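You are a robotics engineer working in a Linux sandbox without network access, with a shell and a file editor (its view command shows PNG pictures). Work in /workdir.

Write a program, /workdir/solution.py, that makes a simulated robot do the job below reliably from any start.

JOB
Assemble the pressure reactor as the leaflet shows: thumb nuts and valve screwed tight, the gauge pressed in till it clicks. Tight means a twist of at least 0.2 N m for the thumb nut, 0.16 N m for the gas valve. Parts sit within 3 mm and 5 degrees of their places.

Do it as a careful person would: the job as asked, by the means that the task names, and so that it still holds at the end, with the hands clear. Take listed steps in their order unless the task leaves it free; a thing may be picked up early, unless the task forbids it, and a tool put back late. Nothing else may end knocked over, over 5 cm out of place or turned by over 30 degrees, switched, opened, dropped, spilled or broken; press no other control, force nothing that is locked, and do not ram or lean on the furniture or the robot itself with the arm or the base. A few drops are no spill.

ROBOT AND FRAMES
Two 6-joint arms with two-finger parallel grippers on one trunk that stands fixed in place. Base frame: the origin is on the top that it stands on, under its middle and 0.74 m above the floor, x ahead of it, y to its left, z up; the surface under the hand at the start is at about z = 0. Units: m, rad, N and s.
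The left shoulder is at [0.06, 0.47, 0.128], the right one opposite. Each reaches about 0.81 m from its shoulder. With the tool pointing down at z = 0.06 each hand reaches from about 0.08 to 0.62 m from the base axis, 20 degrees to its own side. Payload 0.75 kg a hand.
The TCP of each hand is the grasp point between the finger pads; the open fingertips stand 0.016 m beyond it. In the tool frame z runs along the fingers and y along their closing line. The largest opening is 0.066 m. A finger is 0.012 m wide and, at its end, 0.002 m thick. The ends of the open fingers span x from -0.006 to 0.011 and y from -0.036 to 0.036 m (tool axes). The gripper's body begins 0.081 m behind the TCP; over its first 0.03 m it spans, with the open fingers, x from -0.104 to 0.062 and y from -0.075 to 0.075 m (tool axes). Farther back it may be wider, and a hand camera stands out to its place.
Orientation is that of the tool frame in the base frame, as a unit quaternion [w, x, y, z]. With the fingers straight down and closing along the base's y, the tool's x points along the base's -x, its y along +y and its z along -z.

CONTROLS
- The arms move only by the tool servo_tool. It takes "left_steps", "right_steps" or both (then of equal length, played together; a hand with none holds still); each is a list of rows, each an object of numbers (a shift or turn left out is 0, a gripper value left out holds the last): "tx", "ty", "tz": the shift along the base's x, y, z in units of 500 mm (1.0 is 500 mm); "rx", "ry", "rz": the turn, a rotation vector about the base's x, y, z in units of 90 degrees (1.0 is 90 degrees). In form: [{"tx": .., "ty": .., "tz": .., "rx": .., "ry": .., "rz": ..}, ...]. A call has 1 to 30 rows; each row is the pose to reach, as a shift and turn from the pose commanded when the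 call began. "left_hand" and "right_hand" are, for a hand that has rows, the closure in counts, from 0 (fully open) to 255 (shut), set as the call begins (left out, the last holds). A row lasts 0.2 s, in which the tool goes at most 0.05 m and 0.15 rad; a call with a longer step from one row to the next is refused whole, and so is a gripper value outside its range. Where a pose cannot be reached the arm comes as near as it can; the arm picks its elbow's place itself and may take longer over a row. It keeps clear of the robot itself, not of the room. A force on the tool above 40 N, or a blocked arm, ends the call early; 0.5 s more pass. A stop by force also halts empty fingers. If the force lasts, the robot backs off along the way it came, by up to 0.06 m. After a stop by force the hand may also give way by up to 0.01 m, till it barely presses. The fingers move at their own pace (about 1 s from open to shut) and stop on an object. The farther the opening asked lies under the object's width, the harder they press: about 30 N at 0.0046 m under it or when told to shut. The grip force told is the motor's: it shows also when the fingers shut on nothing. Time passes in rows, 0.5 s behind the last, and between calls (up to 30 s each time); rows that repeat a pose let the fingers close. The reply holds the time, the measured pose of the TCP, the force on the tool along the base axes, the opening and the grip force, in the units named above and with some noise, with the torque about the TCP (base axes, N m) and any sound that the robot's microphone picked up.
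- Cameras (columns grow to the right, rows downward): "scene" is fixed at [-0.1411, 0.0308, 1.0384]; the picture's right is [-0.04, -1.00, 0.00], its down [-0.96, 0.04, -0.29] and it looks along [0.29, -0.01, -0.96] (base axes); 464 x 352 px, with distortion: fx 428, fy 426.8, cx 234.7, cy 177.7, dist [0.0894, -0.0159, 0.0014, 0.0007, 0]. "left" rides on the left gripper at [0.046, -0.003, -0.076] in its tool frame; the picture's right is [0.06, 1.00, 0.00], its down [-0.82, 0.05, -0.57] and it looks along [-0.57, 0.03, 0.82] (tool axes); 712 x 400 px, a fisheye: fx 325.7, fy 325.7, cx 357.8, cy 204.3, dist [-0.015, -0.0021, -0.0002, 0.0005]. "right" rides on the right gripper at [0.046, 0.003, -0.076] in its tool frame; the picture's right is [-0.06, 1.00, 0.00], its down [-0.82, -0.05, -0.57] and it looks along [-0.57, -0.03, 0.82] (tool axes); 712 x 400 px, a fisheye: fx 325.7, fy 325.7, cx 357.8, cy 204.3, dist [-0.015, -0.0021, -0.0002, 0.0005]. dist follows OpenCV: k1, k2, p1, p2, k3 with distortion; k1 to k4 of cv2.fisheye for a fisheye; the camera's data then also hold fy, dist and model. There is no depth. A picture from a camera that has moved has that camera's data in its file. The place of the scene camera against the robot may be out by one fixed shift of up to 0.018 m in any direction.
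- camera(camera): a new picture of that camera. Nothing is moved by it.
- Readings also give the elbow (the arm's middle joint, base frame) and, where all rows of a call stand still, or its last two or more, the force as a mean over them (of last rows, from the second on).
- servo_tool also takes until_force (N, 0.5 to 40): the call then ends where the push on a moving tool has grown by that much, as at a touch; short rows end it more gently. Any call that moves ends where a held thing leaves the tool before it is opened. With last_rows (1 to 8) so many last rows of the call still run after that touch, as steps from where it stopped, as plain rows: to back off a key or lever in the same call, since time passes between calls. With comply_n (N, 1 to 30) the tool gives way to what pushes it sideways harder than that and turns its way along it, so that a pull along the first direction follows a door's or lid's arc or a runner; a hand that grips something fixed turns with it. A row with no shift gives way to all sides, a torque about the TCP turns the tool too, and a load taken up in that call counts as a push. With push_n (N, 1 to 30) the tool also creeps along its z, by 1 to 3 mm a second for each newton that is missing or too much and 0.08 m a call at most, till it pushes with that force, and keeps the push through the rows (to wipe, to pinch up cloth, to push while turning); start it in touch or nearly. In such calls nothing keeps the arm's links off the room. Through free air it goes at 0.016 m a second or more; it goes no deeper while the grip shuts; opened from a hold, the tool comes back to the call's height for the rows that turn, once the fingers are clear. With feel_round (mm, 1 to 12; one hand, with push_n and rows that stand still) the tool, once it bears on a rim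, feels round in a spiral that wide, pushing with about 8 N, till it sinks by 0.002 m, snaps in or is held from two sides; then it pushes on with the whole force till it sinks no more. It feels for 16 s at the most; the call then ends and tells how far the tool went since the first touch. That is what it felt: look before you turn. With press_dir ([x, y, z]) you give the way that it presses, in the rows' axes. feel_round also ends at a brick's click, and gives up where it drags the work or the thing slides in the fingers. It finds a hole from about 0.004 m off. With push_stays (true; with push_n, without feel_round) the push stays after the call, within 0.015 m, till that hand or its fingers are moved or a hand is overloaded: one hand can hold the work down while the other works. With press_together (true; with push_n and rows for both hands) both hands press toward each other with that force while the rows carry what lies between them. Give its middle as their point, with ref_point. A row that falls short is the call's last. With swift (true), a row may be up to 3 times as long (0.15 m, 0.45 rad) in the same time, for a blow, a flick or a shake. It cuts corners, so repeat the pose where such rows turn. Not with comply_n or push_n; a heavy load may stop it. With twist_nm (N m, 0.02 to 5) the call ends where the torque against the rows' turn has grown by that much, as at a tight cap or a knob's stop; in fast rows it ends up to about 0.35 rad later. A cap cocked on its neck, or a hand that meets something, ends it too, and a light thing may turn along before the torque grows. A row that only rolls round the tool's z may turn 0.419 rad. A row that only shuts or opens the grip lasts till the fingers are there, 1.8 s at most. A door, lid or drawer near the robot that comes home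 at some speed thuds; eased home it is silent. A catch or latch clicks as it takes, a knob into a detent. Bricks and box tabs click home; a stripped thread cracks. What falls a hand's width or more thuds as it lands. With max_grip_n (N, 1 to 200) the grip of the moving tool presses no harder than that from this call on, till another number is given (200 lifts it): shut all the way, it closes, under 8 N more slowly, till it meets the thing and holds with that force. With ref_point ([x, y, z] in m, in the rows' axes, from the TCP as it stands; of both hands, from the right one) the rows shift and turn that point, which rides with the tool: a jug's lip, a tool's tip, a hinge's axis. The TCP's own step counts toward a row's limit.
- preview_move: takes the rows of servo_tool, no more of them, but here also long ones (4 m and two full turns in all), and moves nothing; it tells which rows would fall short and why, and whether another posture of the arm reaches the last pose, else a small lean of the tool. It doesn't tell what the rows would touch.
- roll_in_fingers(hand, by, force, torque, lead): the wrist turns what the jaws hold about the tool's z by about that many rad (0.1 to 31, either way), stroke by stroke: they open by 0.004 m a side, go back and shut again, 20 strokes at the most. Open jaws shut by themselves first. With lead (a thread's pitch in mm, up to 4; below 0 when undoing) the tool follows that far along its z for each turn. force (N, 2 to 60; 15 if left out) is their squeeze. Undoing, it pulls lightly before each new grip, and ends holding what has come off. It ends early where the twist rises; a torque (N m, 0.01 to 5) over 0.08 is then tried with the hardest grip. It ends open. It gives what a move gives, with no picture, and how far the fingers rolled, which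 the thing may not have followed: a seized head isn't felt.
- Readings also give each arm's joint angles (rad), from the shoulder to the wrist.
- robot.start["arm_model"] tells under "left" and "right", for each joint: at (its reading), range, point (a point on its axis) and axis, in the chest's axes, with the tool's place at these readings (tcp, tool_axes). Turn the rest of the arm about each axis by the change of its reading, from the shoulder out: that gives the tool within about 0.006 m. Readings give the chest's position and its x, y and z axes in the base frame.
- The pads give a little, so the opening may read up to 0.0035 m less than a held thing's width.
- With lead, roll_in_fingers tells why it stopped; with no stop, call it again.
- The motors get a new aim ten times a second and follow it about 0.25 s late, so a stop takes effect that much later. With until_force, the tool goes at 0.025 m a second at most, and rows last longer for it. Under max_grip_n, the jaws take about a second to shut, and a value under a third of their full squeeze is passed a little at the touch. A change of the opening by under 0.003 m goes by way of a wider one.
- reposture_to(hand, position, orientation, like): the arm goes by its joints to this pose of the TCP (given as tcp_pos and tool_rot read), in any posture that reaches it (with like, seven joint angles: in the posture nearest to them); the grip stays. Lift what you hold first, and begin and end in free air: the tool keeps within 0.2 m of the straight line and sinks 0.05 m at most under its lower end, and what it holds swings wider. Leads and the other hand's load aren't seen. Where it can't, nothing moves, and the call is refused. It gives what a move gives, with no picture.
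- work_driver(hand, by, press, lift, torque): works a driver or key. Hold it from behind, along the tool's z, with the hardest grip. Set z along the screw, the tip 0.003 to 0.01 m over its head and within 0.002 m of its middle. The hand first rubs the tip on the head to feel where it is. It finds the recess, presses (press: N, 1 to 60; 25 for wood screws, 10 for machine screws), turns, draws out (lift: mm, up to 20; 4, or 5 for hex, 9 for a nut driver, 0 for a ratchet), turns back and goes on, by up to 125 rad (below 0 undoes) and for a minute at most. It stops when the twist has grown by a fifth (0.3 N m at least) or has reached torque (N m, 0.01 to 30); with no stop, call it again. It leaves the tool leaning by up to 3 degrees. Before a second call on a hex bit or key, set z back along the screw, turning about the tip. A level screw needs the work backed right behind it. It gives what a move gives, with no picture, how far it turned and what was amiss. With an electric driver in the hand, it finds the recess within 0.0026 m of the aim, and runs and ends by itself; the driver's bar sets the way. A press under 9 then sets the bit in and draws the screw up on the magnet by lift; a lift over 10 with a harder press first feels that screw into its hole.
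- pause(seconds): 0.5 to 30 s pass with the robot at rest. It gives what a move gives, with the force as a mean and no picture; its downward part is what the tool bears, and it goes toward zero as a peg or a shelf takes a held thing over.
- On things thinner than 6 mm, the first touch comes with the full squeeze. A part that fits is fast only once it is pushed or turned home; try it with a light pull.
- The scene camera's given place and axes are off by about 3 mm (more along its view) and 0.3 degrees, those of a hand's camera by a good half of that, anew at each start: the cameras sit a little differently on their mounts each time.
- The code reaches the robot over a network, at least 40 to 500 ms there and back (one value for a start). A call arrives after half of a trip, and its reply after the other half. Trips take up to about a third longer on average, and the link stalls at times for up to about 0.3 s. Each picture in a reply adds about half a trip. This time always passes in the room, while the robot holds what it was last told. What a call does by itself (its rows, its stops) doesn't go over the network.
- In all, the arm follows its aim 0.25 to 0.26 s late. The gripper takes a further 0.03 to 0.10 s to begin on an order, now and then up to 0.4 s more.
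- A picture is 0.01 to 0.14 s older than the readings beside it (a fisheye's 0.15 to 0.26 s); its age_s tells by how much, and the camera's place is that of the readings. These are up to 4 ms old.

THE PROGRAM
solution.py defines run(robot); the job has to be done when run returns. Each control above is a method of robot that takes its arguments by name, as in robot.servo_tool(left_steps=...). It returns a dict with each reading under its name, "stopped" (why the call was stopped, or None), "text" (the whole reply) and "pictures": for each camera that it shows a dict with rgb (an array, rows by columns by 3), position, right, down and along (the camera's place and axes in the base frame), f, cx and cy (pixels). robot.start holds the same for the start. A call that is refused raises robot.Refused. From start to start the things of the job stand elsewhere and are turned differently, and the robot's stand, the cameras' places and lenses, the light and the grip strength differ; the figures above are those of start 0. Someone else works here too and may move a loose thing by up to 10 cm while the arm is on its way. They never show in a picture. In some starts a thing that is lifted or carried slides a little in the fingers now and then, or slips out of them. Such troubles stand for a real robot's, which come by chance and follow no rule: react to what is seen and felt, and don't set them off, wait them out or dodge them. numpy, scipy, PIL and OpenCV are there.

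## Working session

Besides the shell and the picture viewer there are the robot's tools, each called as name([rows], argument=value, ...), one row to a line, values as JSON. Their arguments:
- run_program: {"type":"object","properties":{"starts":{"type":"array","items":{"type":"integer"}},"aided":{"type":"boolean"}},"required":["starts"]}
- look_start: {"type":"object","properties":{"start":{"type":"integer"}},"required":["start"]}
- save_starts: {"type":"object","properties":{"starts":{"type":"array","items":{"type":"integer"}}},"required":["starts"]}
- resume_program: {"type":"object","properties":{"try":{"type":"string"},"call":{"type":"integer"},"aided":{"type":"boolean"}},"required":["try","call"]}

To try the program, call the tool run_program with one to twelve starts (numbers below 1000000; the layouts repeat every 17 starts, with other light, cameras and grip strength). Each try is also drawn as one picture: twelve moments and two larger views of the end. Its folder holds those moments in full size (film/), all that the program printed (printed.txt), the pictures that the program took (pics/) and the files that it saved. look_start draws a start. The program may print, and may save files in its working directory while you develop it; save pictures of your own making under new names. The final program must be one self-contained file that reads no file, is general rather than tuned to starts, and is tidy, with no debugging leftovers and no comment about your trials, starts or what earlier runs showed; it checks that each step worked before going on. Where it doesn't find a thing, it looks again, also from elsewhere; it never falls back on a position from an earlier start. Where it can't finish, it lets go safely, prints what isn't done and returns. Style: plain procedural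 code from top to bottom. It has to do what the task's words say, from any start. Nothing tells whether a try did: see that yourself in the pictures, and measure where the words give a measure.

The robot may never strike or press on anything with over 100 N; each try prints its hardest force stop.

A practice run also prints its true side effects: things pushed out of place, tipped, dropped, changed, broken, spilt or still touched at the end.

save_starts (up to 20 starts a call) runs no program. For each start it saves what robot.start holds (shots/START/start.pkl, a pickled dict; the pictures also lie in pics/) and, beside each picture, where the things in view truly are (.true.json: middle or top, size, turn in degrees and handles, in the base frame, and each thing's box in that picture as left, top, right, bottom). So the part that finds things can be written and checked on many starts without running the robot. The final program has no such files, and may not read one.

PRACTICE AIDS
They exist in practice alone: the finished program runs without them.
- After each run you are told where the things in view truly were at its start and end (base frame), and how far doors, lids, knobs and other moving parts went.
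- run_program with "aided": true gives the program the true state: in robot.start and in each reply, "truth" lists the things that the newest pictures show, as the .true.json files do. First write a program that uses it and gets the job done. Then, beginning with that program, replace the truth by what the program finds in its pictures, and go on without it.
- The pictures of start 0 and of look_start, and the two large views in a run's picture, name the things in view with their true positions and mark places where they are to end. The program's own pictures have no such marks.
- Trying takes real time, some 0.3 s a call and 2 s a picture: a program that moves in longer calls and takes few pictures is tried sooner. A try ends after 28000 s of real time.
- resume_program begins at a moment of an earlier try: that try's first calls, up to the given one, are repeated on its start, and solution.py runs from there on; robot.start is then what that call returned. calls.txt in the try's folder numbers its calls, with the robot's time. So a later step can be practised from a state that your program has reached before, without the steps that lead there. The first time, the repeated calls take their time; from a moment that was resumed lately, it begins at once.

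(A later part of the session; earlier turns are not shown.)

View /workdir/tmp/m.png

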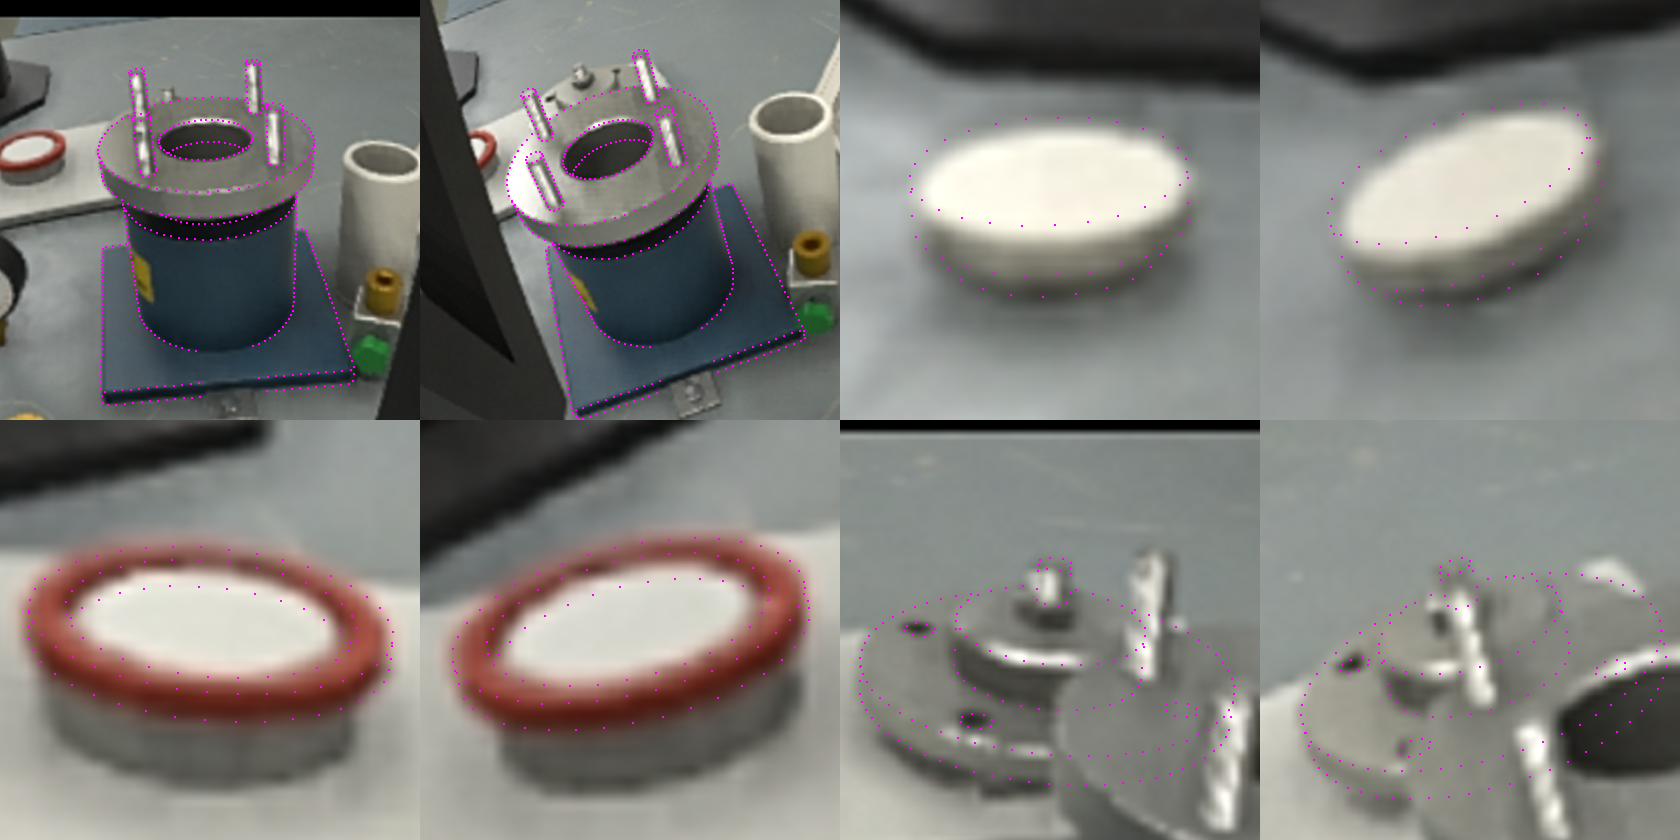

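```bash
cd /workdir; ls; ls src tmp runs; cat src/a_geom.py; cat src/b_shapes.py
```

```text
body.py
boxfit.py
cal1.py
cal2.py
dev.py
exp.py
kin.py
lg.py
mk.sh
mont.py
pics
runs
shape.py
shots
solution.py
src
start0
tmp
vis0.py
runs:
002_start0
003_start0
003_start4
003_start9
004_start4
005_start4
006_start4
007_start4
008_start0
008_start4
008_start9
009_start4
010_start4
011_start4
012_start4
013_start4
014_start4
015_start4
016_start4
017_start4
018_start4
019_start4
020_start4
021_start4
022_start4
023_start4
024_start0
024_start4
024_start9
025_start4
026_start4
027_start4
028_start4

src:
a_geom.py
b_shapes.py
c_camera.py
d_fit.py

tmp:
a.py
all.py
an.py
b.py
cal0.pkl
cal4.pkl
cal9.pkl
carve.py
e1.py
e2.py
h.py
m.png
sc0.png
sc1.png
sc2.png
sc3.png
sc4.png
sh.py
sh0.pkl
sh4.pkl
t.py
t1.py
t2.py
v.py
import cv2
import numpy as np
from scipy.spatial.transform import Rotation

cv2.setNumThreads(1)

MM = 0.001
DEG = np.pi / 180
X, Y, Z = np.eye(3)
HANDS = ("left", "right")


# ---------------------------------------------------------------- geometry

def pose(R=np.eye(3), p=(0, 0, 0)):
    R, p = np.asarray(R), np.asarray(p)
    T = np.zeros(np.broadcast_shapes(R.shape[:-2], p.shape[:-1]) + (4, 4))
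    T[..., :3, :3], T[..., :3, 3], T[..., 3, 3] = R, p, 1
    return T


def shift(*p):
    return pose(p=np.hstack(p))


def turn(axis, angle):
    """Pose (or stack of poses) turned about the x, y or z axis (0, 1, 2)."""
    i, j = (axis + 1) % 3, (axis + 2) % 3
    T = np.zeros(np.shape(angle) + (4, 4))
    T[..., 3, 3] = T[..., axis, axis] = 1
    T[..., i, i] = T[..., j, j] = np.cos(angle)
    T[..., j, i] = np.sin(angle)
    T[..., i, j] = -T[..., j, i]
    return T


def inverse(T):
    R = np.swapaxes(T[..., :3, :3], -1, -2)
    return pose(R, -(R @ T[..., :3, 3:])[..., 0])


def apply(T, points):
    return points @ np.swapaxes(T[..., :3, :3], -1, -2) + T[..., None, :3, 3]


def norm(v):
    return np.sqrt((np.asarray(v) ** 2).sum(-1))


def unit(v):
    return v / (norm(v)[..., None] + 1e-12)


def wrap(angle, period=2 * np.pi):
    return (angle + period / 2) % period - period / 2


def rotvec(T):
    return Rotation.from_matrix(T[..., :3, :3]).as_rotvec()


def twist(x):
    """Pose from a rotation vector followed by a shift."""
    return pose(cv2.Rodrigues(np.array(x[:3], float))[0], x[3:])


def difference(A, B):
    """Turn and shift, in base axes, that take pose B to pose A."""
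    return np.concatenate([rotvec(A @ inverse(B)), A[..., :3, 3] - B[..., :3, 3]], -1)


def tilt(T):
    return np.arccos(np.clip(T[..., 2, 2], -1, 1))


def yaw(T):
    return np.arctan2(T[..., 1, 0] - T[..., 0, 1], T[..., 0, 0] + T[..., 1, 1])


# ---------------------------------------------------------------- the arms

SHOULDER = {"left": np.array([0.06, 0.47, 0.128]), "right": np.array([0.06, -0.47, 0.128])}
SIGN = {"left": -1, "right": 1}
UPPER_ARM, UPPER_BEND, FOREARM, WRIST_TO_TCP = 0.30594, 0.1974, 0.3, 0.1997
LOW = np.array([-3.054, -1.815, 0.035, -3.054, -1.8326, -3.054])
HIGH = np.array([3.054, 1.2217, 3.1067, 3.054, 2.199, 3.054])
DOWN = turn(1, np.pi)


def links(h, q):
    """Frames at the shoulder, the elbow, the wrist (before and after its roll) and the TCP."""
    s = SIGN[h]
    waist = shift(SHOULDER[h]) @ turn(2, s * q[..., 0])
    elbow = waist @ turn(1, q[..., 1] + UPPER_BEND) @ shift(UPPER_ARM * Z) @ turn(1, q[..., 2] - UPPER_BEND)
    wrist = elbow @ shift(FOREARM * Z) @ turn(2, s * q[..., 3])
    tool = wrist @ turn(1, q[..., 4]) @ turn(2, s * q[..., 5]) @ shift(WRIST_TO_TCP * Z)
    return waist, elbow, wrist, tool


def forward(h, q):
    return links(h, q)[3]


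def joint_axes(h, q):
    """Direction of each joint's axis, and a point on it."""
    waist, elbow, wrist, tool = links(h, q)
    s = SIGN[h]
    axes = [s * waist[..., :3, 2], waist[..., :3, 1], elbow[..., :3, 1],
            s * wrist[..., :3, 2], wrist[..., :3, 1], s * tool[..., :3, 2]]
    points = [F[..., :3, 3] for F in (waist, waist, elbow, wrist, wrist, tool)]
    return np.stack(axes, -2), np.stack(points, -2)


def jacobian(h, q, point):
    """Turn (three rows) and shift of a point on the tool (three rows) for each joint."""
    axes, points = joint_axes(h, q)
    return np.swapaxes(np.concatenate([axes, np.cross(axes, point[..., None, :] - points)], -1), -1, -2)


def solve_arm(h, T):
    """Joint angles for tool poses, with the elbow up; NaN out of reach."""
    s = SIGN[h]
    w = T[..., :3, 3] - T[..., :3, 2] * WRIST_TO_TCP - SHOULDER[h]
    azimuth = np.arctan2(w[..., 1], w[..., 0])
    c = (norm(w) ** 2 - UPPER_ARM ** 2 - FOREARM ** 2) / (2 * UPPER_ARM * FOREARM)
    bend = np.arccos(np.where(np.abs(c) < 1, c, np.nan))
    lean = np.arctan2(norm(w[..., :2]), w[..., 2]) - np.arctan2(FOREARM * np.sin(bend), UPPER_ARM + FOREARM * c)
    M = turn(1, -lean - bend) @ turn(2, -azimuth) @ T
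    return np.stack([s * azimuth, lean - UPPER_BEND, bend + UPPER_BEND, s * np.arctan2(M[..., 1, 2], M[..., 0, 2]),
                     tilt(M), s * np.arctan2(M[..., 2, 1], -M[..., 2, 0])], -1)


def weight_torque(h, q):
    """Torque of the arm's own weight about each joint; the links bend under it."""
    axes, points = joint_axes(h, q)
    hand = 0.55 * points[..., 3, :] + 0.45 * points[..., 5, :]
    torque = 0
    for mass, centre, joints in ((0.8, points[..., 1:3, :].mean(-2), 2), (0.75, points[..., 2:4, :].mean(-2), 3), (0.6, hand, 5)):
        torque = torque + (np.cross(centre[..., None, :] - points, -9.8 * mass * Z) * axes).sum(-1) * (np.arange(6) < joints)
    return torque


# ---------------------------------------------------------------- shapes

BENCH, STEEL, WHITE, BLACK, BRASS, RED, GREEN, BLUE = range(8)
SOLID = np.dtype([("pose", float, (4, 4)), ("half", float, 3), ("flare", float, 4), ("round", bool),
                  ("bore", float), ("colour", int), ("edges", bool)])


def block(x, y, z, colour, place=np.eye(4), edges=True, flare=(0, 0, 0, 0)):
    """A box that spans the ranges x, y and z, in mm; flare leans its four sides."""
    low, high = np.array([x, y, z], float).T * MM
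    return np.array([(place @ shift((low + high) / 2), (high - low) / 2, flare, False, 0, colour, edges)], SOLID)


def drum(radius, z, colour, place=np.eye(4), edges=True, bore=0):
    """A cylinder or tube along z, in mm."""
    solid = block((-radius, radius), (-radius, radius), z, colour, place, edges)
    solid["round"], solid["bore"] = True, bore * MM
    return solid


def joined(*shapes):
    return np.concatenate([np.zeros(0, SOLID), *shapes])


def placed(shape, T):
    shape = shape.copy()
    shape["pose"] = T @ shape["pose"]
    return shape


STUDS = [shift(x * 0.029, y * 0.029, 0) for x, y in ((1, 1), (-1, -1), (1, -1), (-1, 1))]
SIDEWAYS = turn(1, np.pi / 2)
SHAPES = {
    "reactor": joined(block((-65, 65), (-65, 65), (0, 10), BLUE), drum(44, (10, 81.5), BLUE), drum(31, (81.5, 99), STEEL),
                      drum(52, (99, 112), STEEL, bore=22.5), *[drum(3.7, (112, 140), STEEL, T) for T in STUDS],
                      block((-14, 14), (-92, 92), (0, 17), STEEL, edges=False)),
    "liner": joined(drum(22, (0, 91), WHITE, bore=18), drum(18, (0, 5), WHITE, edges=False)),
    "lid": joined(drum(22, (6, 15), WHITE), drum(17.5, (0, 6), WHITE)),
    "gasket": drum(29, (0.5, 5.5), RED, bore=23.3),
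    "head": joined(drum(52, (0, 9), STEEL), drum(26, (9, 23), STEEL), drum(9, (23, 31), STEEL, edges=False),
                   drum(4.5, (31, 42), STEEL), *[drum(4.3, (9, 9.1), BLACK, T) for T in STUDS]),
    "nut": joined(drum(12.6, (19, 31), BRASS), drum(8, (0, 19), BRASS)),
    "valve": joined(drum(9.2, (22, 29), GREEN, shift(0, 0, 0.0315) @ SIDEWAYS), drum(9, (44, 60), BRASS),
                    block((-12.6, 12.6), (-12.6, 12.6), (14, 43.6), STEEL), drum(9, (0, 14), STEEL)),
    "gauge": joined(drum(24.8, (-10.7, 10.7), BLACK, shift(0, 0, 0.05) @ SIDEWAYS), drum(7.6, (13, 26), BRASS),
                    drum(4, (0, 13), BRASS), drum(23, (10.7, 11), WHITE, shift(0, 0, 0.05) @ SIDEWAYS)),
    "board": block((-110, 110), (-65, 65), (0, 12), WHITE),
}


def hand_shape(opening):
    finger = joined(block((-16, 20), (0, 14), (-50, 16), BLACK, edges=False, flare=(-0.39, -0.33, -0.36, 0)),
                    block((-26, 32), (0, 28), (-73, -50), BLACK, edges=False))
    mirrored = finger.copy()
    mirrored["pose"][:, 1, 3] *= -1
    mirrored["flare"] = finger["flare"][:, [0, 1, 3, 2]]
    return joined(placed(finger, shift(0, opening / 2, 0)), placed(mirrored, shift(0, -opening / 2, 0)),
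                  block((-32, 30), (-75, 75), (-112, -73), BLACK, edges=False),
                  block((-118, -32), (-36, 36), (-190, -88), BLACK, edges=False), drum(38, (-230, -112), BLACK, edges=False))


def arm_shape(h, q):
    waist, elbow, wrist, _ = links(h, q)
    upper = waist @ turn(1, q[1])
    return joined(drum(35, (-30, 330), BLACK, upper, False), drum(35, (-60, 320), BLACK, elbow, False),
                  drum(75, (-128, 30), BLACK, waist, False))


def cast(solids, eye, directions):
    """How far each ray runs till it meets a solid, and which one it meets (-1: none)."""
    R, offset = solids["pose"][:, :3, :3], solids["pose"][:, :3, 3] - eye
    size = norm(solids["half"]) + np.abs(solids["flare"]).sum(1) * solids["half"][:, 2]
    gap = (offset ** 2).sum(1) - size ** 2
    ray, k = np.nonzero(directions @ offset.T > np.where(gap > 0, np.sqrt(np.abs(gap)), -np.inf))
    o = -(offset[:, None] @ R)[k, 0]
    v = np.einsum("ni,nij->nj", directions[ray], R[k]) + 1e-12
    half, flare = solids["half"][k], solids["flare"][k]

    def outward(p):
        p = np.repeat(p, 2, 1) * [1, -1, 1, -1, 1, -1]
        p[:, :4] -= flare * p[:, 4:5]
        return p

    def circle(radius):
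        a, b = (v[:, :2] ** 2).sum(1), (o[:, :2] * v[:, :2]).sum(1)
        root = np.sqrt(np.maximum(b * b - a * ((o[:, :2] ** 2).sum(1) - radius ** 2), 0))
        return (-b - root) / a, (-b + root) / a

    rate = outward(v)
    t = (np.repeat(half, 2, 1) - outward(o)) / rate
    enter, leave = circle(np.where(solids["round"][k], half[:, 0], 9))
    near = np.maximum(np.where(rate < 0, t, -np.inf).max(1), enter)
    far = np.minimum(np.where(rate > 0, t, np.inf).min(1), leave)
    enter, leave = circle(solids["bore"][k])
    near = np.where((near > enter) & (near < leave), leave, near)
    depth = np.full((len(directions), len(solids) + 1), np.inf)
    depth[ray, k + 1] = np.where((far > near) & (near > 0), near, np.inf)
    return depth.min(1), depth.argmin(1) - 1


def outline(solids, eye, spacing):
    """Points on the edges and contours of solids as seen from the eye, and the edges' directions."""
    points, tangents = [np.zeros((0, 3))], [np.zeros((0, 3))]
    for solid in solids[solids["edges"]]:
        T, half = solid["pose"], solid["half"]
        o = (eye - T[:3, 3]) @ T[:3, :3]
        step, lines, p, t = spacing * norm(o), [], [], []
        if solid["round"]:
            for radius in (half[0], solid["bore"])[:1 + (solid["bore"] > 0)]:
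                a = np.linspace(0, 2 * np.pi, int(np.clip(2 * np.pi * radius / step, 8, 72)), endpoint=False)
                ring = np.stack([np.cos(a), np.sin(a), 0 * a], 1)
                for side in (1, -1)[:1 + (half[2] > MM)]:
                    p.append(ring * radius + side * half * Z)
                    t.append(ring[:, [1, 0, 2]] * [-1, 1, 0])
            if norm(o[:2]) > 1.05 * half[0] and half[2] > MM:
                a = np.arctan2(o[1], o[0]) + np.array([1, -1]) * np.arccos(half[0] / norm(o[:2]))
                lines = [(2, np.array([np.cos(b), np.sin(b), 0])) for b in a]
        else:
            lines = [(k, np.roll([0, a, b], k)) for k in range(3) for a in (1, -1) for b in (1, -1)]
        for k, middle in lines:
            n = int(np.clip(2 * half[k] / step, 2, 30))
            t.append(np.tile(np.eye(3)[k], (n, 1)))
            p.append((middle + t[-1] * ((2 * np.arange(n) + 1) / n - 1)[:, None]) * half)
        points.append(apply(T, np.vstack(p)))
        tangents.append(np.vstack(t) @ T[:3, :3].T)
    return np.vstack(points), np.vstack(tangents)


def distance(solids, points):
    """Distance from each point to the nearest solid; below zero inside it."""
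    best = np.full(points.shape[:-1], 1.0)
    for solid in solids:
        p = (points - solid["pose"][:3, 3]) @ solid["pose"][:3, :3]
        out = np.abs(p) - solid["half"]
        if solid["round"]:
            radius = np.hypot(p[..., 0], p[..., 1])
            out[..., 0] = np.maximum(radius - solid["half"][0], solid["bore"] - radius if solid["bore"] else -1)
            out[..., 1] = -1
        best = np.minimum(best, norm(np.maximum(out, 0)) + np.minimum(out.max(-1), 0))
    return best
```

```bash
cd /workdir; cat src/c_camera.py; cat src/d_fit.py; cat dev.py; cat tmp/t1.py
```

```text
# ---------------------------------------------------------------- cameras and calibration

# For each arm: joint offsets, sag under its own weight, turn and shift of the camera on its mount.
DOUBT = np.r_[[3 * DEG] * 6, [0.15 * DEG] * 3, [0.2 * DEG] * 3, [1.5 * MM] * 3]
ERRORS = {h: np.zeros(15) for h in HANDS}
MOUNT, LENS = {}, {}


def bent(h, q, errors=None):
    """True joint angles for readings."""
    errors = ERRORS[h] if errors is None else errors
    return q + errors[:6] + weight_torque(h, q) * np.r_[0, errors[6:8], 0, errors[8], 0]


def camera_mount(h, errors=None):
    return MOUNT[h] @ twist((ERRORS[h] if errors is None else errors)[9:])


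def camera_pose(h, q, errors=None):
    return forward(h, bent(h, q, errors)) @ camera_mount(h, errors)


def project(h, camera, points):
    lens, p = LENS[h], (points - camera[:3, 3]) @ camera[:3, :3]
    r = np.hypot(p[..., 0], p[..., 1]) + 1e-12
    angle = np.arctan2(r, p[..., 2])
    scale = angle * np.polyval([*lens["dist"][::-1], 1], np.minimum(angle, 1.6) ** 2) / r
    return p[..., :2] * scale[..., None] * [lens["f"], lens["fy"]] + [lens["cx"], lens["cy"]]


def rays(h, pixels):
    """Directions, in the camera's axes, in which pixels look."""
    lens = LENS[h]
    p = (pixels - [lens["cx"], lens["cy"]]) / [lens["f"], lens["fy"]]
    angle = r = norm(p) + 1e-12
    for _ in range(3):
        angle = r / np.polyval([*lens["dist"][::-1], 1], angle ** 2)
    return np.concatenate([p * (np.sin(angle) / r)[..., None], np.cos(angle)[..., None]], -1)


def in_frame(h, pixels, margin=3):
    lens = LENS[h]
    inside = ((pixels > margin) & (pixels < np.array(lens["size"]) - 1 - margin)).all(-1)
    return inside & (norm(pixels - [lens["cx"], lens["cy"]]) < 1.05 * lens["f"] - margin)


def sample(image, pixels):
    flat = pixels.reshape(-1, 2).astype(np.float32)
    padded = np.vstack([flat, np.zeros((1024 - len(flat) % 1024, 2), np.float32)]).reshape(-1, 1024, 2)
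    values = cv2.remap(image, padded, None, cv2.INTER_LINEAR, borderMode=cv2.BORDER_REPLICATE)
    return values.reshape(-1, *image.shape[2:])[:len(flat)].reshape(pixels.shape[:-1] + image.shape[2:]).astype(np.float32)


def robot_in(view):
    """The solids of both arms as they stood when the picture was taken."""
    h, shapes = view["hand"], []
    for side in HANDS:
        q = bent(side, view["q"][side])
        tool = view["pose"] @ inverse(camera_mount(h)) if side == h else forward(side, q)
        shapes += [placed(hand_shape(view["opening"][side]), tool), arm_shape(side, q)]
    return joined(*shapes)


def features(view):
    """Directions and descriptors of the picture's marks that are not on the robot."""
    h, camera = view["hand"], view["pose"]
    grey = cv2.cvtColor(view["rgb"], cv2.COLOR_RGB2GRAY)
    marks, descriptors = cv2.SIFT_create(1200, contrastThreshold=0.015).detectAndCompute(grey, None)
    if len(marks) < 8:
        return np.zeros((0, 3)), np.zeros((0, 128), np.float32)
    pixels = cv2.KeyPoint_convert(marks).astype(float) - 0.25
    around = rays(h, pixels[:, None] + [[0, 0], [9, 0], [-9, 0], [0, 9], [0, -9]])
    hidden = cast(robot_in(view), camera[:3, 3], around.reshape(-1, 3) @ camera[:3, :3].T)[1].reshape(-1, 5).max(1) >= 0
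    keep = ~hidden & in_frame(h, pixels, 6)
    return around[keep, 0], np.sqrt(descriptors / descriptors.sum(1, keepdims=True))[keep]


def matches(views):
    """Marks that two pictures share: the pictures' numbers and the two directions."""
    found, pairs = [features(view) for view in views], []
    for i, (a, first) in enumerate(found):
        for j, (b, second) in enumerate(found[:i]):
            if min(len(a), len(b)) < 8:
                continue
            likeness = first @ second.T
            best = likeness.argmax(1)
            top = 1 - np.partition(likeness, -2, 1)[:, -2:]
            good = np.flatnonzero((top[:, 1] < 0.6 * top[:, 0]) & (likeness.argmax(0)[best] == np.arange(len(a))))
            good = good[np.argsort(top[good, 1] / top[good, 0])[:80]]
            pairs.append(np.c_[np.full(len(good), i), np.full(len(good), j), a[good], b[best[good]]])
    return np.vstack(pairs)


def calibrate(views):
    """Finds the arms' errors at which the rays to shared marks meet. Gives the number of marks that agree."""
    pairs = matches(views)
    i, j = pairs[:, :2].T.astype(int)
    hands = np.array([view["hand"] for view in views])
    q = np.array([view["q"][view["hand"]] for view in views])

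    def misses(x):
        T = np.zeros((len(views), 4, 4))
        for h, errors in zip(HANDS, x.reshape(2, -1) * DOUBT):
            T[hands == h] = camera_pose(h, q[hands == h], errors)
        a, b = np.einsum("nij,nj->ni", T[i, :3, :3], pairs[:, 2:5]), np.einsum("nij,nj->ni", T[j, :3, :3], pairs[:, 5:])
        base = T[i, :3, 3] - T[j, :3, 3]
        across = np.cross(a, base)
        return (across * b).sum(1) / np.sqrt((across ** 2 + np.cross(b, base) ** 2).sum(1) + 1e-5) * LENS["left"]["f"]

    x = np.concatenate([ERRORS[h] / DOUBT for h in HANDS])
    for scale in (30, 20, 14, 10, 7, 5, 3, 2, 1.4, 1, 0.7, 0.5, 0.5, 0.5):
        miss = misses(x)
        J = np.stack([misses(x + 1e-4 * step) - miss for step in np.eye(len(x))], 1) / 1e-4
        weight = 1 / (1 + (miss / scale) ** 2) ** 2 / (2 * scale) ** 2
        x = x - np.linalg.solve((J.T * weight) @ J + np.eye(len(x)), (J.T * weight) @ miss + x)
    ERRORS.update(zip(HANDS, x.reshape(2, -1) * DOUBT))
    for view in views:
        view["pose"] = camera_pose(view["hand"], view["q"][view["hand"]])
    return int((np.abs(misses(x)) < 1).sum())


# ---------------------------------------------------------------- fitting shapes to pictures

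BENCH_COLOUR = np.array([112, 124, 128])
GAIN = {h: np.ones(3) for h in HANDS}


def balance(views):
    """Sets each camera's gains so that the bench looks the same in all light."""
    grid = np.stack(np.meshgrid(np.arange(0.06, 0.36, 0.01), np.arange(-0.4, 0.4, 0.01), [0.0]), -1).reshape(-1, 3)
    for h in HANDS:
        colours = np.vstack([sample(view["rgb"], pixels[seen]) for view in views if view["hand"] == h
                             for pixels, seen in [sight(view, grid, robot_in(view))]])
        GAIN[h] = (BENCH_COLOUR / np.median(colours, 0)).astype(np.float32)


def sight(view, points, solids):
    """Where points lie in the picture, and whether they show there."""
    eye = view["pose"][:3, 3]
    pixels = project(view["hand"], view["pose"], points)
    seen = in_frame(view["hand"], pixels)
    seen[seen] = cast(solids, eye, unit(points[seen] - eye))[0] > norm(points[seen] - eye) - 0.4 * MM
    return pixels, seen


def colours_at(view, pixels):
    return sample(view["rgb"], pixels) * GAIN[view["hand"]]


def ramp(value, low, high):
    return np.clip((value - low) / (high - low), 0, 1)


def likeness(rgb):
    """How well balanced pixel colours pass for each of the materials."""
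    r, g, b = np.moveaxis(np.log(rgb + 6), -1, 0)
    red = ramp(r - g, 0.3, 0.5) * ramp(r - b, 0.25, 0.5) * ramp(g - b - 0.8 * (r - g), 0.1, -0.2)
    brass = ramp(g - b, 0.15, 0.4) * ramp(r - g, -0.15, -0.03) * (1 - red)
    green = ramp(g - r, 0.25, 0.45) * ramp(g - b, 0.12, 0.35)
    blue = ramp(b - r, 0.25, 0.45) * (1 - green)
    plain = 1 - np.maximum(np.maximum(red, brass), green)
    black = ramp(g, 4.5, 4.1) * plain * (1 - blue)
    white = ramp(r, 4.6, 5.0) * plain * (1 - blue)
    return np.stack([plain * (1 - 0.7 * black), 0.3 + 0.7 * plain, white, black, brass, red, green, blue], -1)


def contour(view, shape, scene, spacing=0.011):
    """The edge points of a shape that show in a picture, with the materials on their two sides."""
    h, camera = view["hand"], view["pose"]
    points, tangents = outline(shape, camera[:3, 3], spacing)
    pixels, seen = sight(view, points, scene)
    points, pixels = points[seen], pixels[seen]
    along = unit(project(h, camera, points + 1e-5 * tangents[seen]) - pixels)
    beside = pixels[:, None] + np.array([[-1.5], [1.5]]) * (along[:, None, ::-1] * [-1, 1])
    met = cast(scene, camera[:3, 3], rays(h, beside).reshape(-1, 3) @ camera[:3, :3].T)[1].reshape(-1, 2)
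    sides = np.append(scene["colour"], BENCH)[met]
    keep = (sides != BLACK).any(1)
    return points[keep], tangents[seen][keep], sides[keep], np.where(met[:, 0] == met[:, 1], 0.4, 1)[keep]


def seek_edges(view, points, tangents, sides, blur):
    """For each contour point: its normal in the picture, the pixels to the best edge along it, and how good that is."""
    h, camera = view["hand"], view["pose"]
    pixels = project(h, camera, points)
    along = unit(project(h, camera, points + 1e-5 * tangents) - pixels)
    normal = along[:, ::-1] * [-1, 1]
    step = 0.5 if blur < 2 else 1.0
    k, reach = int(1 / step), np.ceil(2.2 * blur) + 2
    s = np.arange(-reach, reach + 0.1, step)
    rgb = colours_at(view, pixels[:, None, None] + s[:, None, None] * normal[:, None, None] + [[-1], [1]] * along[:, None, None]).mean(2)
    level = np.sqrt(rgb + 8)
    slope = norm(level[:, 3 * k:-k] - level[:, k:-3 * k])
    like, n = likeness(rgb), np.arange(len(points))
    before, after = like[n, :, sides[:, 0]], like[n, :, sides[:, 1]]
    change = (before[:, :-4 * k] - before[:, 4 * k:]) + (after[:, 4 * k:] - after[:, :-4 * k])
    fitting = (0.3 + 0.7 * before[:, :-4 * k] * after[:, 4 * k:]) * np.clip(1 + 0.5 * change, 0.3, 1.3)
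    peak = (slope[:, 1:-1] >= slope[:, 2:]) & (slope[:, 1:-1] > slope[:, :-2])
    s = s[2 * k + 1:-2 * k - 1]
    merit = peak * (slope ** 2 / (slope ** 2 + 0.5) * fitting)[:, 1:-1] * np.exp(-0.5 * (s / blur) ** 2)
    best = merit.argmax(1)
    a, b, c = (slope[n, best + d] for d in range(3))
    return normal, s[best] + step * np.clip(0.5 * (a - c) / (a - 2 * b + c - 1e-9), -0.5, 0.5), np.minimum(merit[n, best], 1)


def body(kind, T, doubt=None):
    """A thing at a pose; doubt (turns, then shifts, along base axes) frees it for fitting."""
    return dict(kind=kind, pose=T, doubt=doubt)


def solids_of(things):
    return joined(*[placed(SHAPES[thing["kind"]], thing["pose"]) for thing in things])


def middle(thing):
    return (thing["pose"] @ SHAPES[thing["kind"]]["pose"][0])[:3, 3]


def nudged(T, x, centre):
    return shift(centre) @ twist(x) @ shift(-centre) @ T


def fit(things, views, blurs, others=(), camera_doubt=None):
    """Moves the free things, and with camera_doubt the cameras too, till the contours lie on the pictures' edges."""
    items = [*things, *views]
    doubts = [thing["doubt"] for thing in things] + [camera_doubt] * len(views)
    prior = np.concatenate([np.full(6, 1e14) if d is None else np.array(d, float) ** -2 for d in doubts])
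    moved, robots = np.zeros(len(prior)), [robot_in(view) for view in views]
    for turn_number, blur in enumerate(blurs):
        centres = [middle(thing) for thing in things] + [view["pose"][:3, 3] for view in views]
        if turn_number % 2 == 0:
            scene, contours = solids_of([*things, *others]), []
            for v, view in enumerate(views):
                for t, thing in enumerate(things):
                    points, tangents, sides, weight = contour(view, solids_of([thing]), joined(scene, robots[v]))
                    if len(points):
                        contours.append((t, v, apply(inverse(thing["pose"]), points), tangents @ thing["pose"][:3, :3], sides, weight))
        H, g, score = np.diag(prior), -prior * moved, np.zeros((len(things), len(views), 2))
        for t, v, points, tangents, sides, weight in contours:
            T, view, c = things[t]["pose"], views[v], len(things) + v
            points = apply(T, points)
            normal, offset, merit = seek_edges(view, points, tangents @ T[:3, :3].T, sides, blur)
            pixels = project(view["hand"], view["pose"], points[:, None] + 1e-6 * np.eye(4, 3, -1))
            rate = ((pixels[:, 1:] - pixels[:, :1]) * normal[:, None]).sum(-1) * 1e6
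            J = np.c_[np.cross(points - centres[t], rate), rate, np.cross(rate, points - centres[c]), -rate]
            where = np.r_[6 * t:6 * t + 6, 6 * c:6 * c + 6]
            weighted = J.T * (merit * weight / (0.5 + 0.25 * blur) ** 2)
            H[np.ix_(where, where)] += weighted @ J
            g[where] += weighted @ offset
            score[t, v] = merit @ weight, weight.sum()
        x = np.linalg.solve(H, g)
        moved += x
        for item, step, centre in zip(items, x.reshape(-1, 6), centres):
            item["pose"] = nudged(item["pose"], step, centre)
    spread = np.sqrt(np.diag(np.linalg.inv(H))).reshape(-1, 6)
    for thing, tally, error in zip(things, score, spread):
        thing.update(match=tally[:, 0].sum() / (tally[:, 1].sum() + 3), shown=tally[:, 1].sum(), error=error, tally=tally)
# dev loader: all src files in one namespace + log conversion
import glob,pickle,time,sys,json,mont
exec(compile(''.join(open(f).read() for f in sorted(glob.glob('/workdir/src/*.py'))),'/workdir/tmp/all.py','exec'))
open('/workdir/tmp/all.py','w').write(''.join(open(f).read() for f in sorted(glob.glob('/workdir/src/*.py'))))
np.set_printoptions(linewidth=200,suppress=True,precision=2)
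def readq_(r,h):
    q=np.delete(np.array(r[h+'_joint angles']),2); w,x,y,z=r[h+'_tool_rot']
    T=pose(Rotation.from_quat([x,y,z,w]).as_matrix(),r[h+'_tcp_pos'])
    W=np.r_[[1/.0006]*3,[1/.0001]*3]; F=forward(h,q); J=jacobian(h,q,F[:3,3])
    return q+np.linalg.lstsq(np.vstack([J*W[:,None],np.eye(6)/.0003]),np.r_[difference(T,F)*W,np.zeros(6)],rcond=None)[0]
def given(p):
    u,_,v=np.linalg.svd(np.c_[p['right'],p['down'],p['along']]); return pose(u@v,p['position'])
def oldviews(run):
    V=[]; r=pickle.load(open('/workdir/shots/%d/start.pkl'%int(run.split('start')[1]),'rb'))
    for h in HANDS: MOUNT[h]=inverse(forward(h,readq_(r,h)))@given(r['pictures'][h])
    for e in pickle.load(open('/workdir/runs/%s/log.pkl'%run,'rb')):
        h=e['h']; p=e['pic']; q={s:readq_(e['r'],s) for s in HANDS}
        LENS[h]=dict({k:p[k] for k in('f','fy','cx','cy','dist')},size=p['rgb'].shape[1::-1])
        MOUNT.setdefault(h,inverse(forward(h,q[h]))@given(p))
        F=forward(h,q[h]); W=np.r_[[1/.0002]*3,[1/.00006]*3]; q[h]=q[h]+np.linalg.lstsq(np.vstack([jacobian(h,q[h],F[:3,3])*W[:,None],np.eye(6)/.003]),np.r_[difference(given(p)@inverse(MOUNT[h]),F)*W,np.zeros(6)],rcond=None)[0]
        V.append(dict(hand=h,rgb=p['rgb'],q=q,opening={s:e['r'][s+'_opening'] for s in HANDS},pose=camera_pose(h,q[h]),truth=e.get('truth'),tag=e.get('tag'),given=given(p)))
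    return V
def reset():
    MOUNT.clear()
    for h in HANDS: ERRORS[h]=np.zeros(15)
def crop(v,c,rad,S=None,size=400,others=None,cam=None):
    cam=v['pose'] if cam is None else cam; h=v['hand']; c=np.array(c); u=project(h,cam,c); r=rad/norm(c-cam[:3,3])*325; z=size/(2*r)
    M=np.array([[-z,0,size/2+z*u[0]],[0,-z,size/2+z*u[1]]]); im=cv2.warpAffine(np.ascontiguousarray(v['rgb'][:,:,::-1]),M,(size,size),flags=cv2.INTER_CUBIC)
    if S is not None and len(S):
        P,_=outline(S,cam[:3,3],.008); d=P-cam[:3,3]; A=S if others is None else joined(S,others); ok=cast(A,cam[:3,3],unit(d))[0]>norm(d)-.0005
        for x,y in project(h,cam,P[ok])*-z+M[:,2]:
            if 0<=x<size-1 and 0<=y<size-1: im[int(y):int(y)+2,int(x):int(x)+2]=(255,0,255)
    return im
def show(ims,cols): mont.mont(ims,'/workdir/tmp/m.png',cols,1)
NAME={'white liner':'liner','liner lid':'lid','red gasket':'gasket','reactor head':'head','thumb nut':'nut','gas valve':'valve','pressure gauge':'gauge','parts board':'board'}
REACT={0:(.235,-.06),6:(.235,-.06),14:(.235,-.06),1:(.285,-.01),5:(.285,-.01),8:(.285,-.01),9:(.285,-.01),2:(.285,.09),4:(.285,.09),3:(.335,-.06),13:(.335,-.06),7:(.285,-.06),10:(.285,-.06),11:(.235,.04),12:(.235,-.01),16:(.235,-.01),15:(.335,-.01)}
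CENTRE=dict(liner=[0,0,.0455],lid=[0,0,.0075],gasket=[0,0,.003],head=[0,0,.021],nut=[0,0,.0155],valve=[.008,0,.03],gauge=[0,0,.0375],board=[0,0,.012],reactor=[0,0,0])
def centre(t): return apply(t['pose'],np.array([CENTRE[t['kind']]]))[0]
def truthlist(V):
    seen={}
    for v in V:
        for t in v['truth'] or []:
            if t['name'] in NAME: seen[(t['name'],tuple(np.round(t['centre'],2)))]=t
    o=[]
    for t in seen.values():
        if all(t['name']!=u['name'] or norm(np.array(t['centre'])-u['centre'])>.01 for u in o): o.append(t)
    return o
def truththings(V,s):
    o=[body('reactor',shift(*REACT[s%17],0))]; o[0]['true']=np.r_[REACT[s%17],0]
    for t in truthlist(V):
        k=NAME[t['name']]
        if t['tilt']>5: continue
        R=turn(2,(t['yaw']+dict(board=90,gauge=-90).get(k,0))*DEG); c=np.array(t['centre'])
        if k=='board': c[2]=.012
        o.append(body(k,shift(c)@R@shift(-np.array(CENTRE[k])))); o[-1]['true']=c
    return o
import sys; sys.path.insert(0,'/workdir')
from dev import *
for s in(0,4,9):
    reset(); A=oldviews('003_start%d'%s); V=A[::2]; print(MOUNT['left'][:3,3]*1e3,rotvec(MOUNT['left'])/DEG); n=calibrate(V); balance(V); print(s,n,GAIN)
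    for h in HANDS: print('   ',ERRORS[h][:12]/DEG,ERRORS[h][12:]*1e3)
    T=truththings(A,s); t0=time.time()
    for t in T:
        t['doubt']=[.02,.02,.1,.005,.005,.005]; fit([t],V,[4,3,2,1.5,1,1],[o for o in T if o is not t])
        print('  ',t['kind'],(centre(t)-t['true'])*1e3,'tilt %.1f'%(tilt(t['pose'])/DEG),'match %.2f'%t['match'],int(t['shown']),t['error'][3:]*1e3)
    print(time.time()-t0)
```

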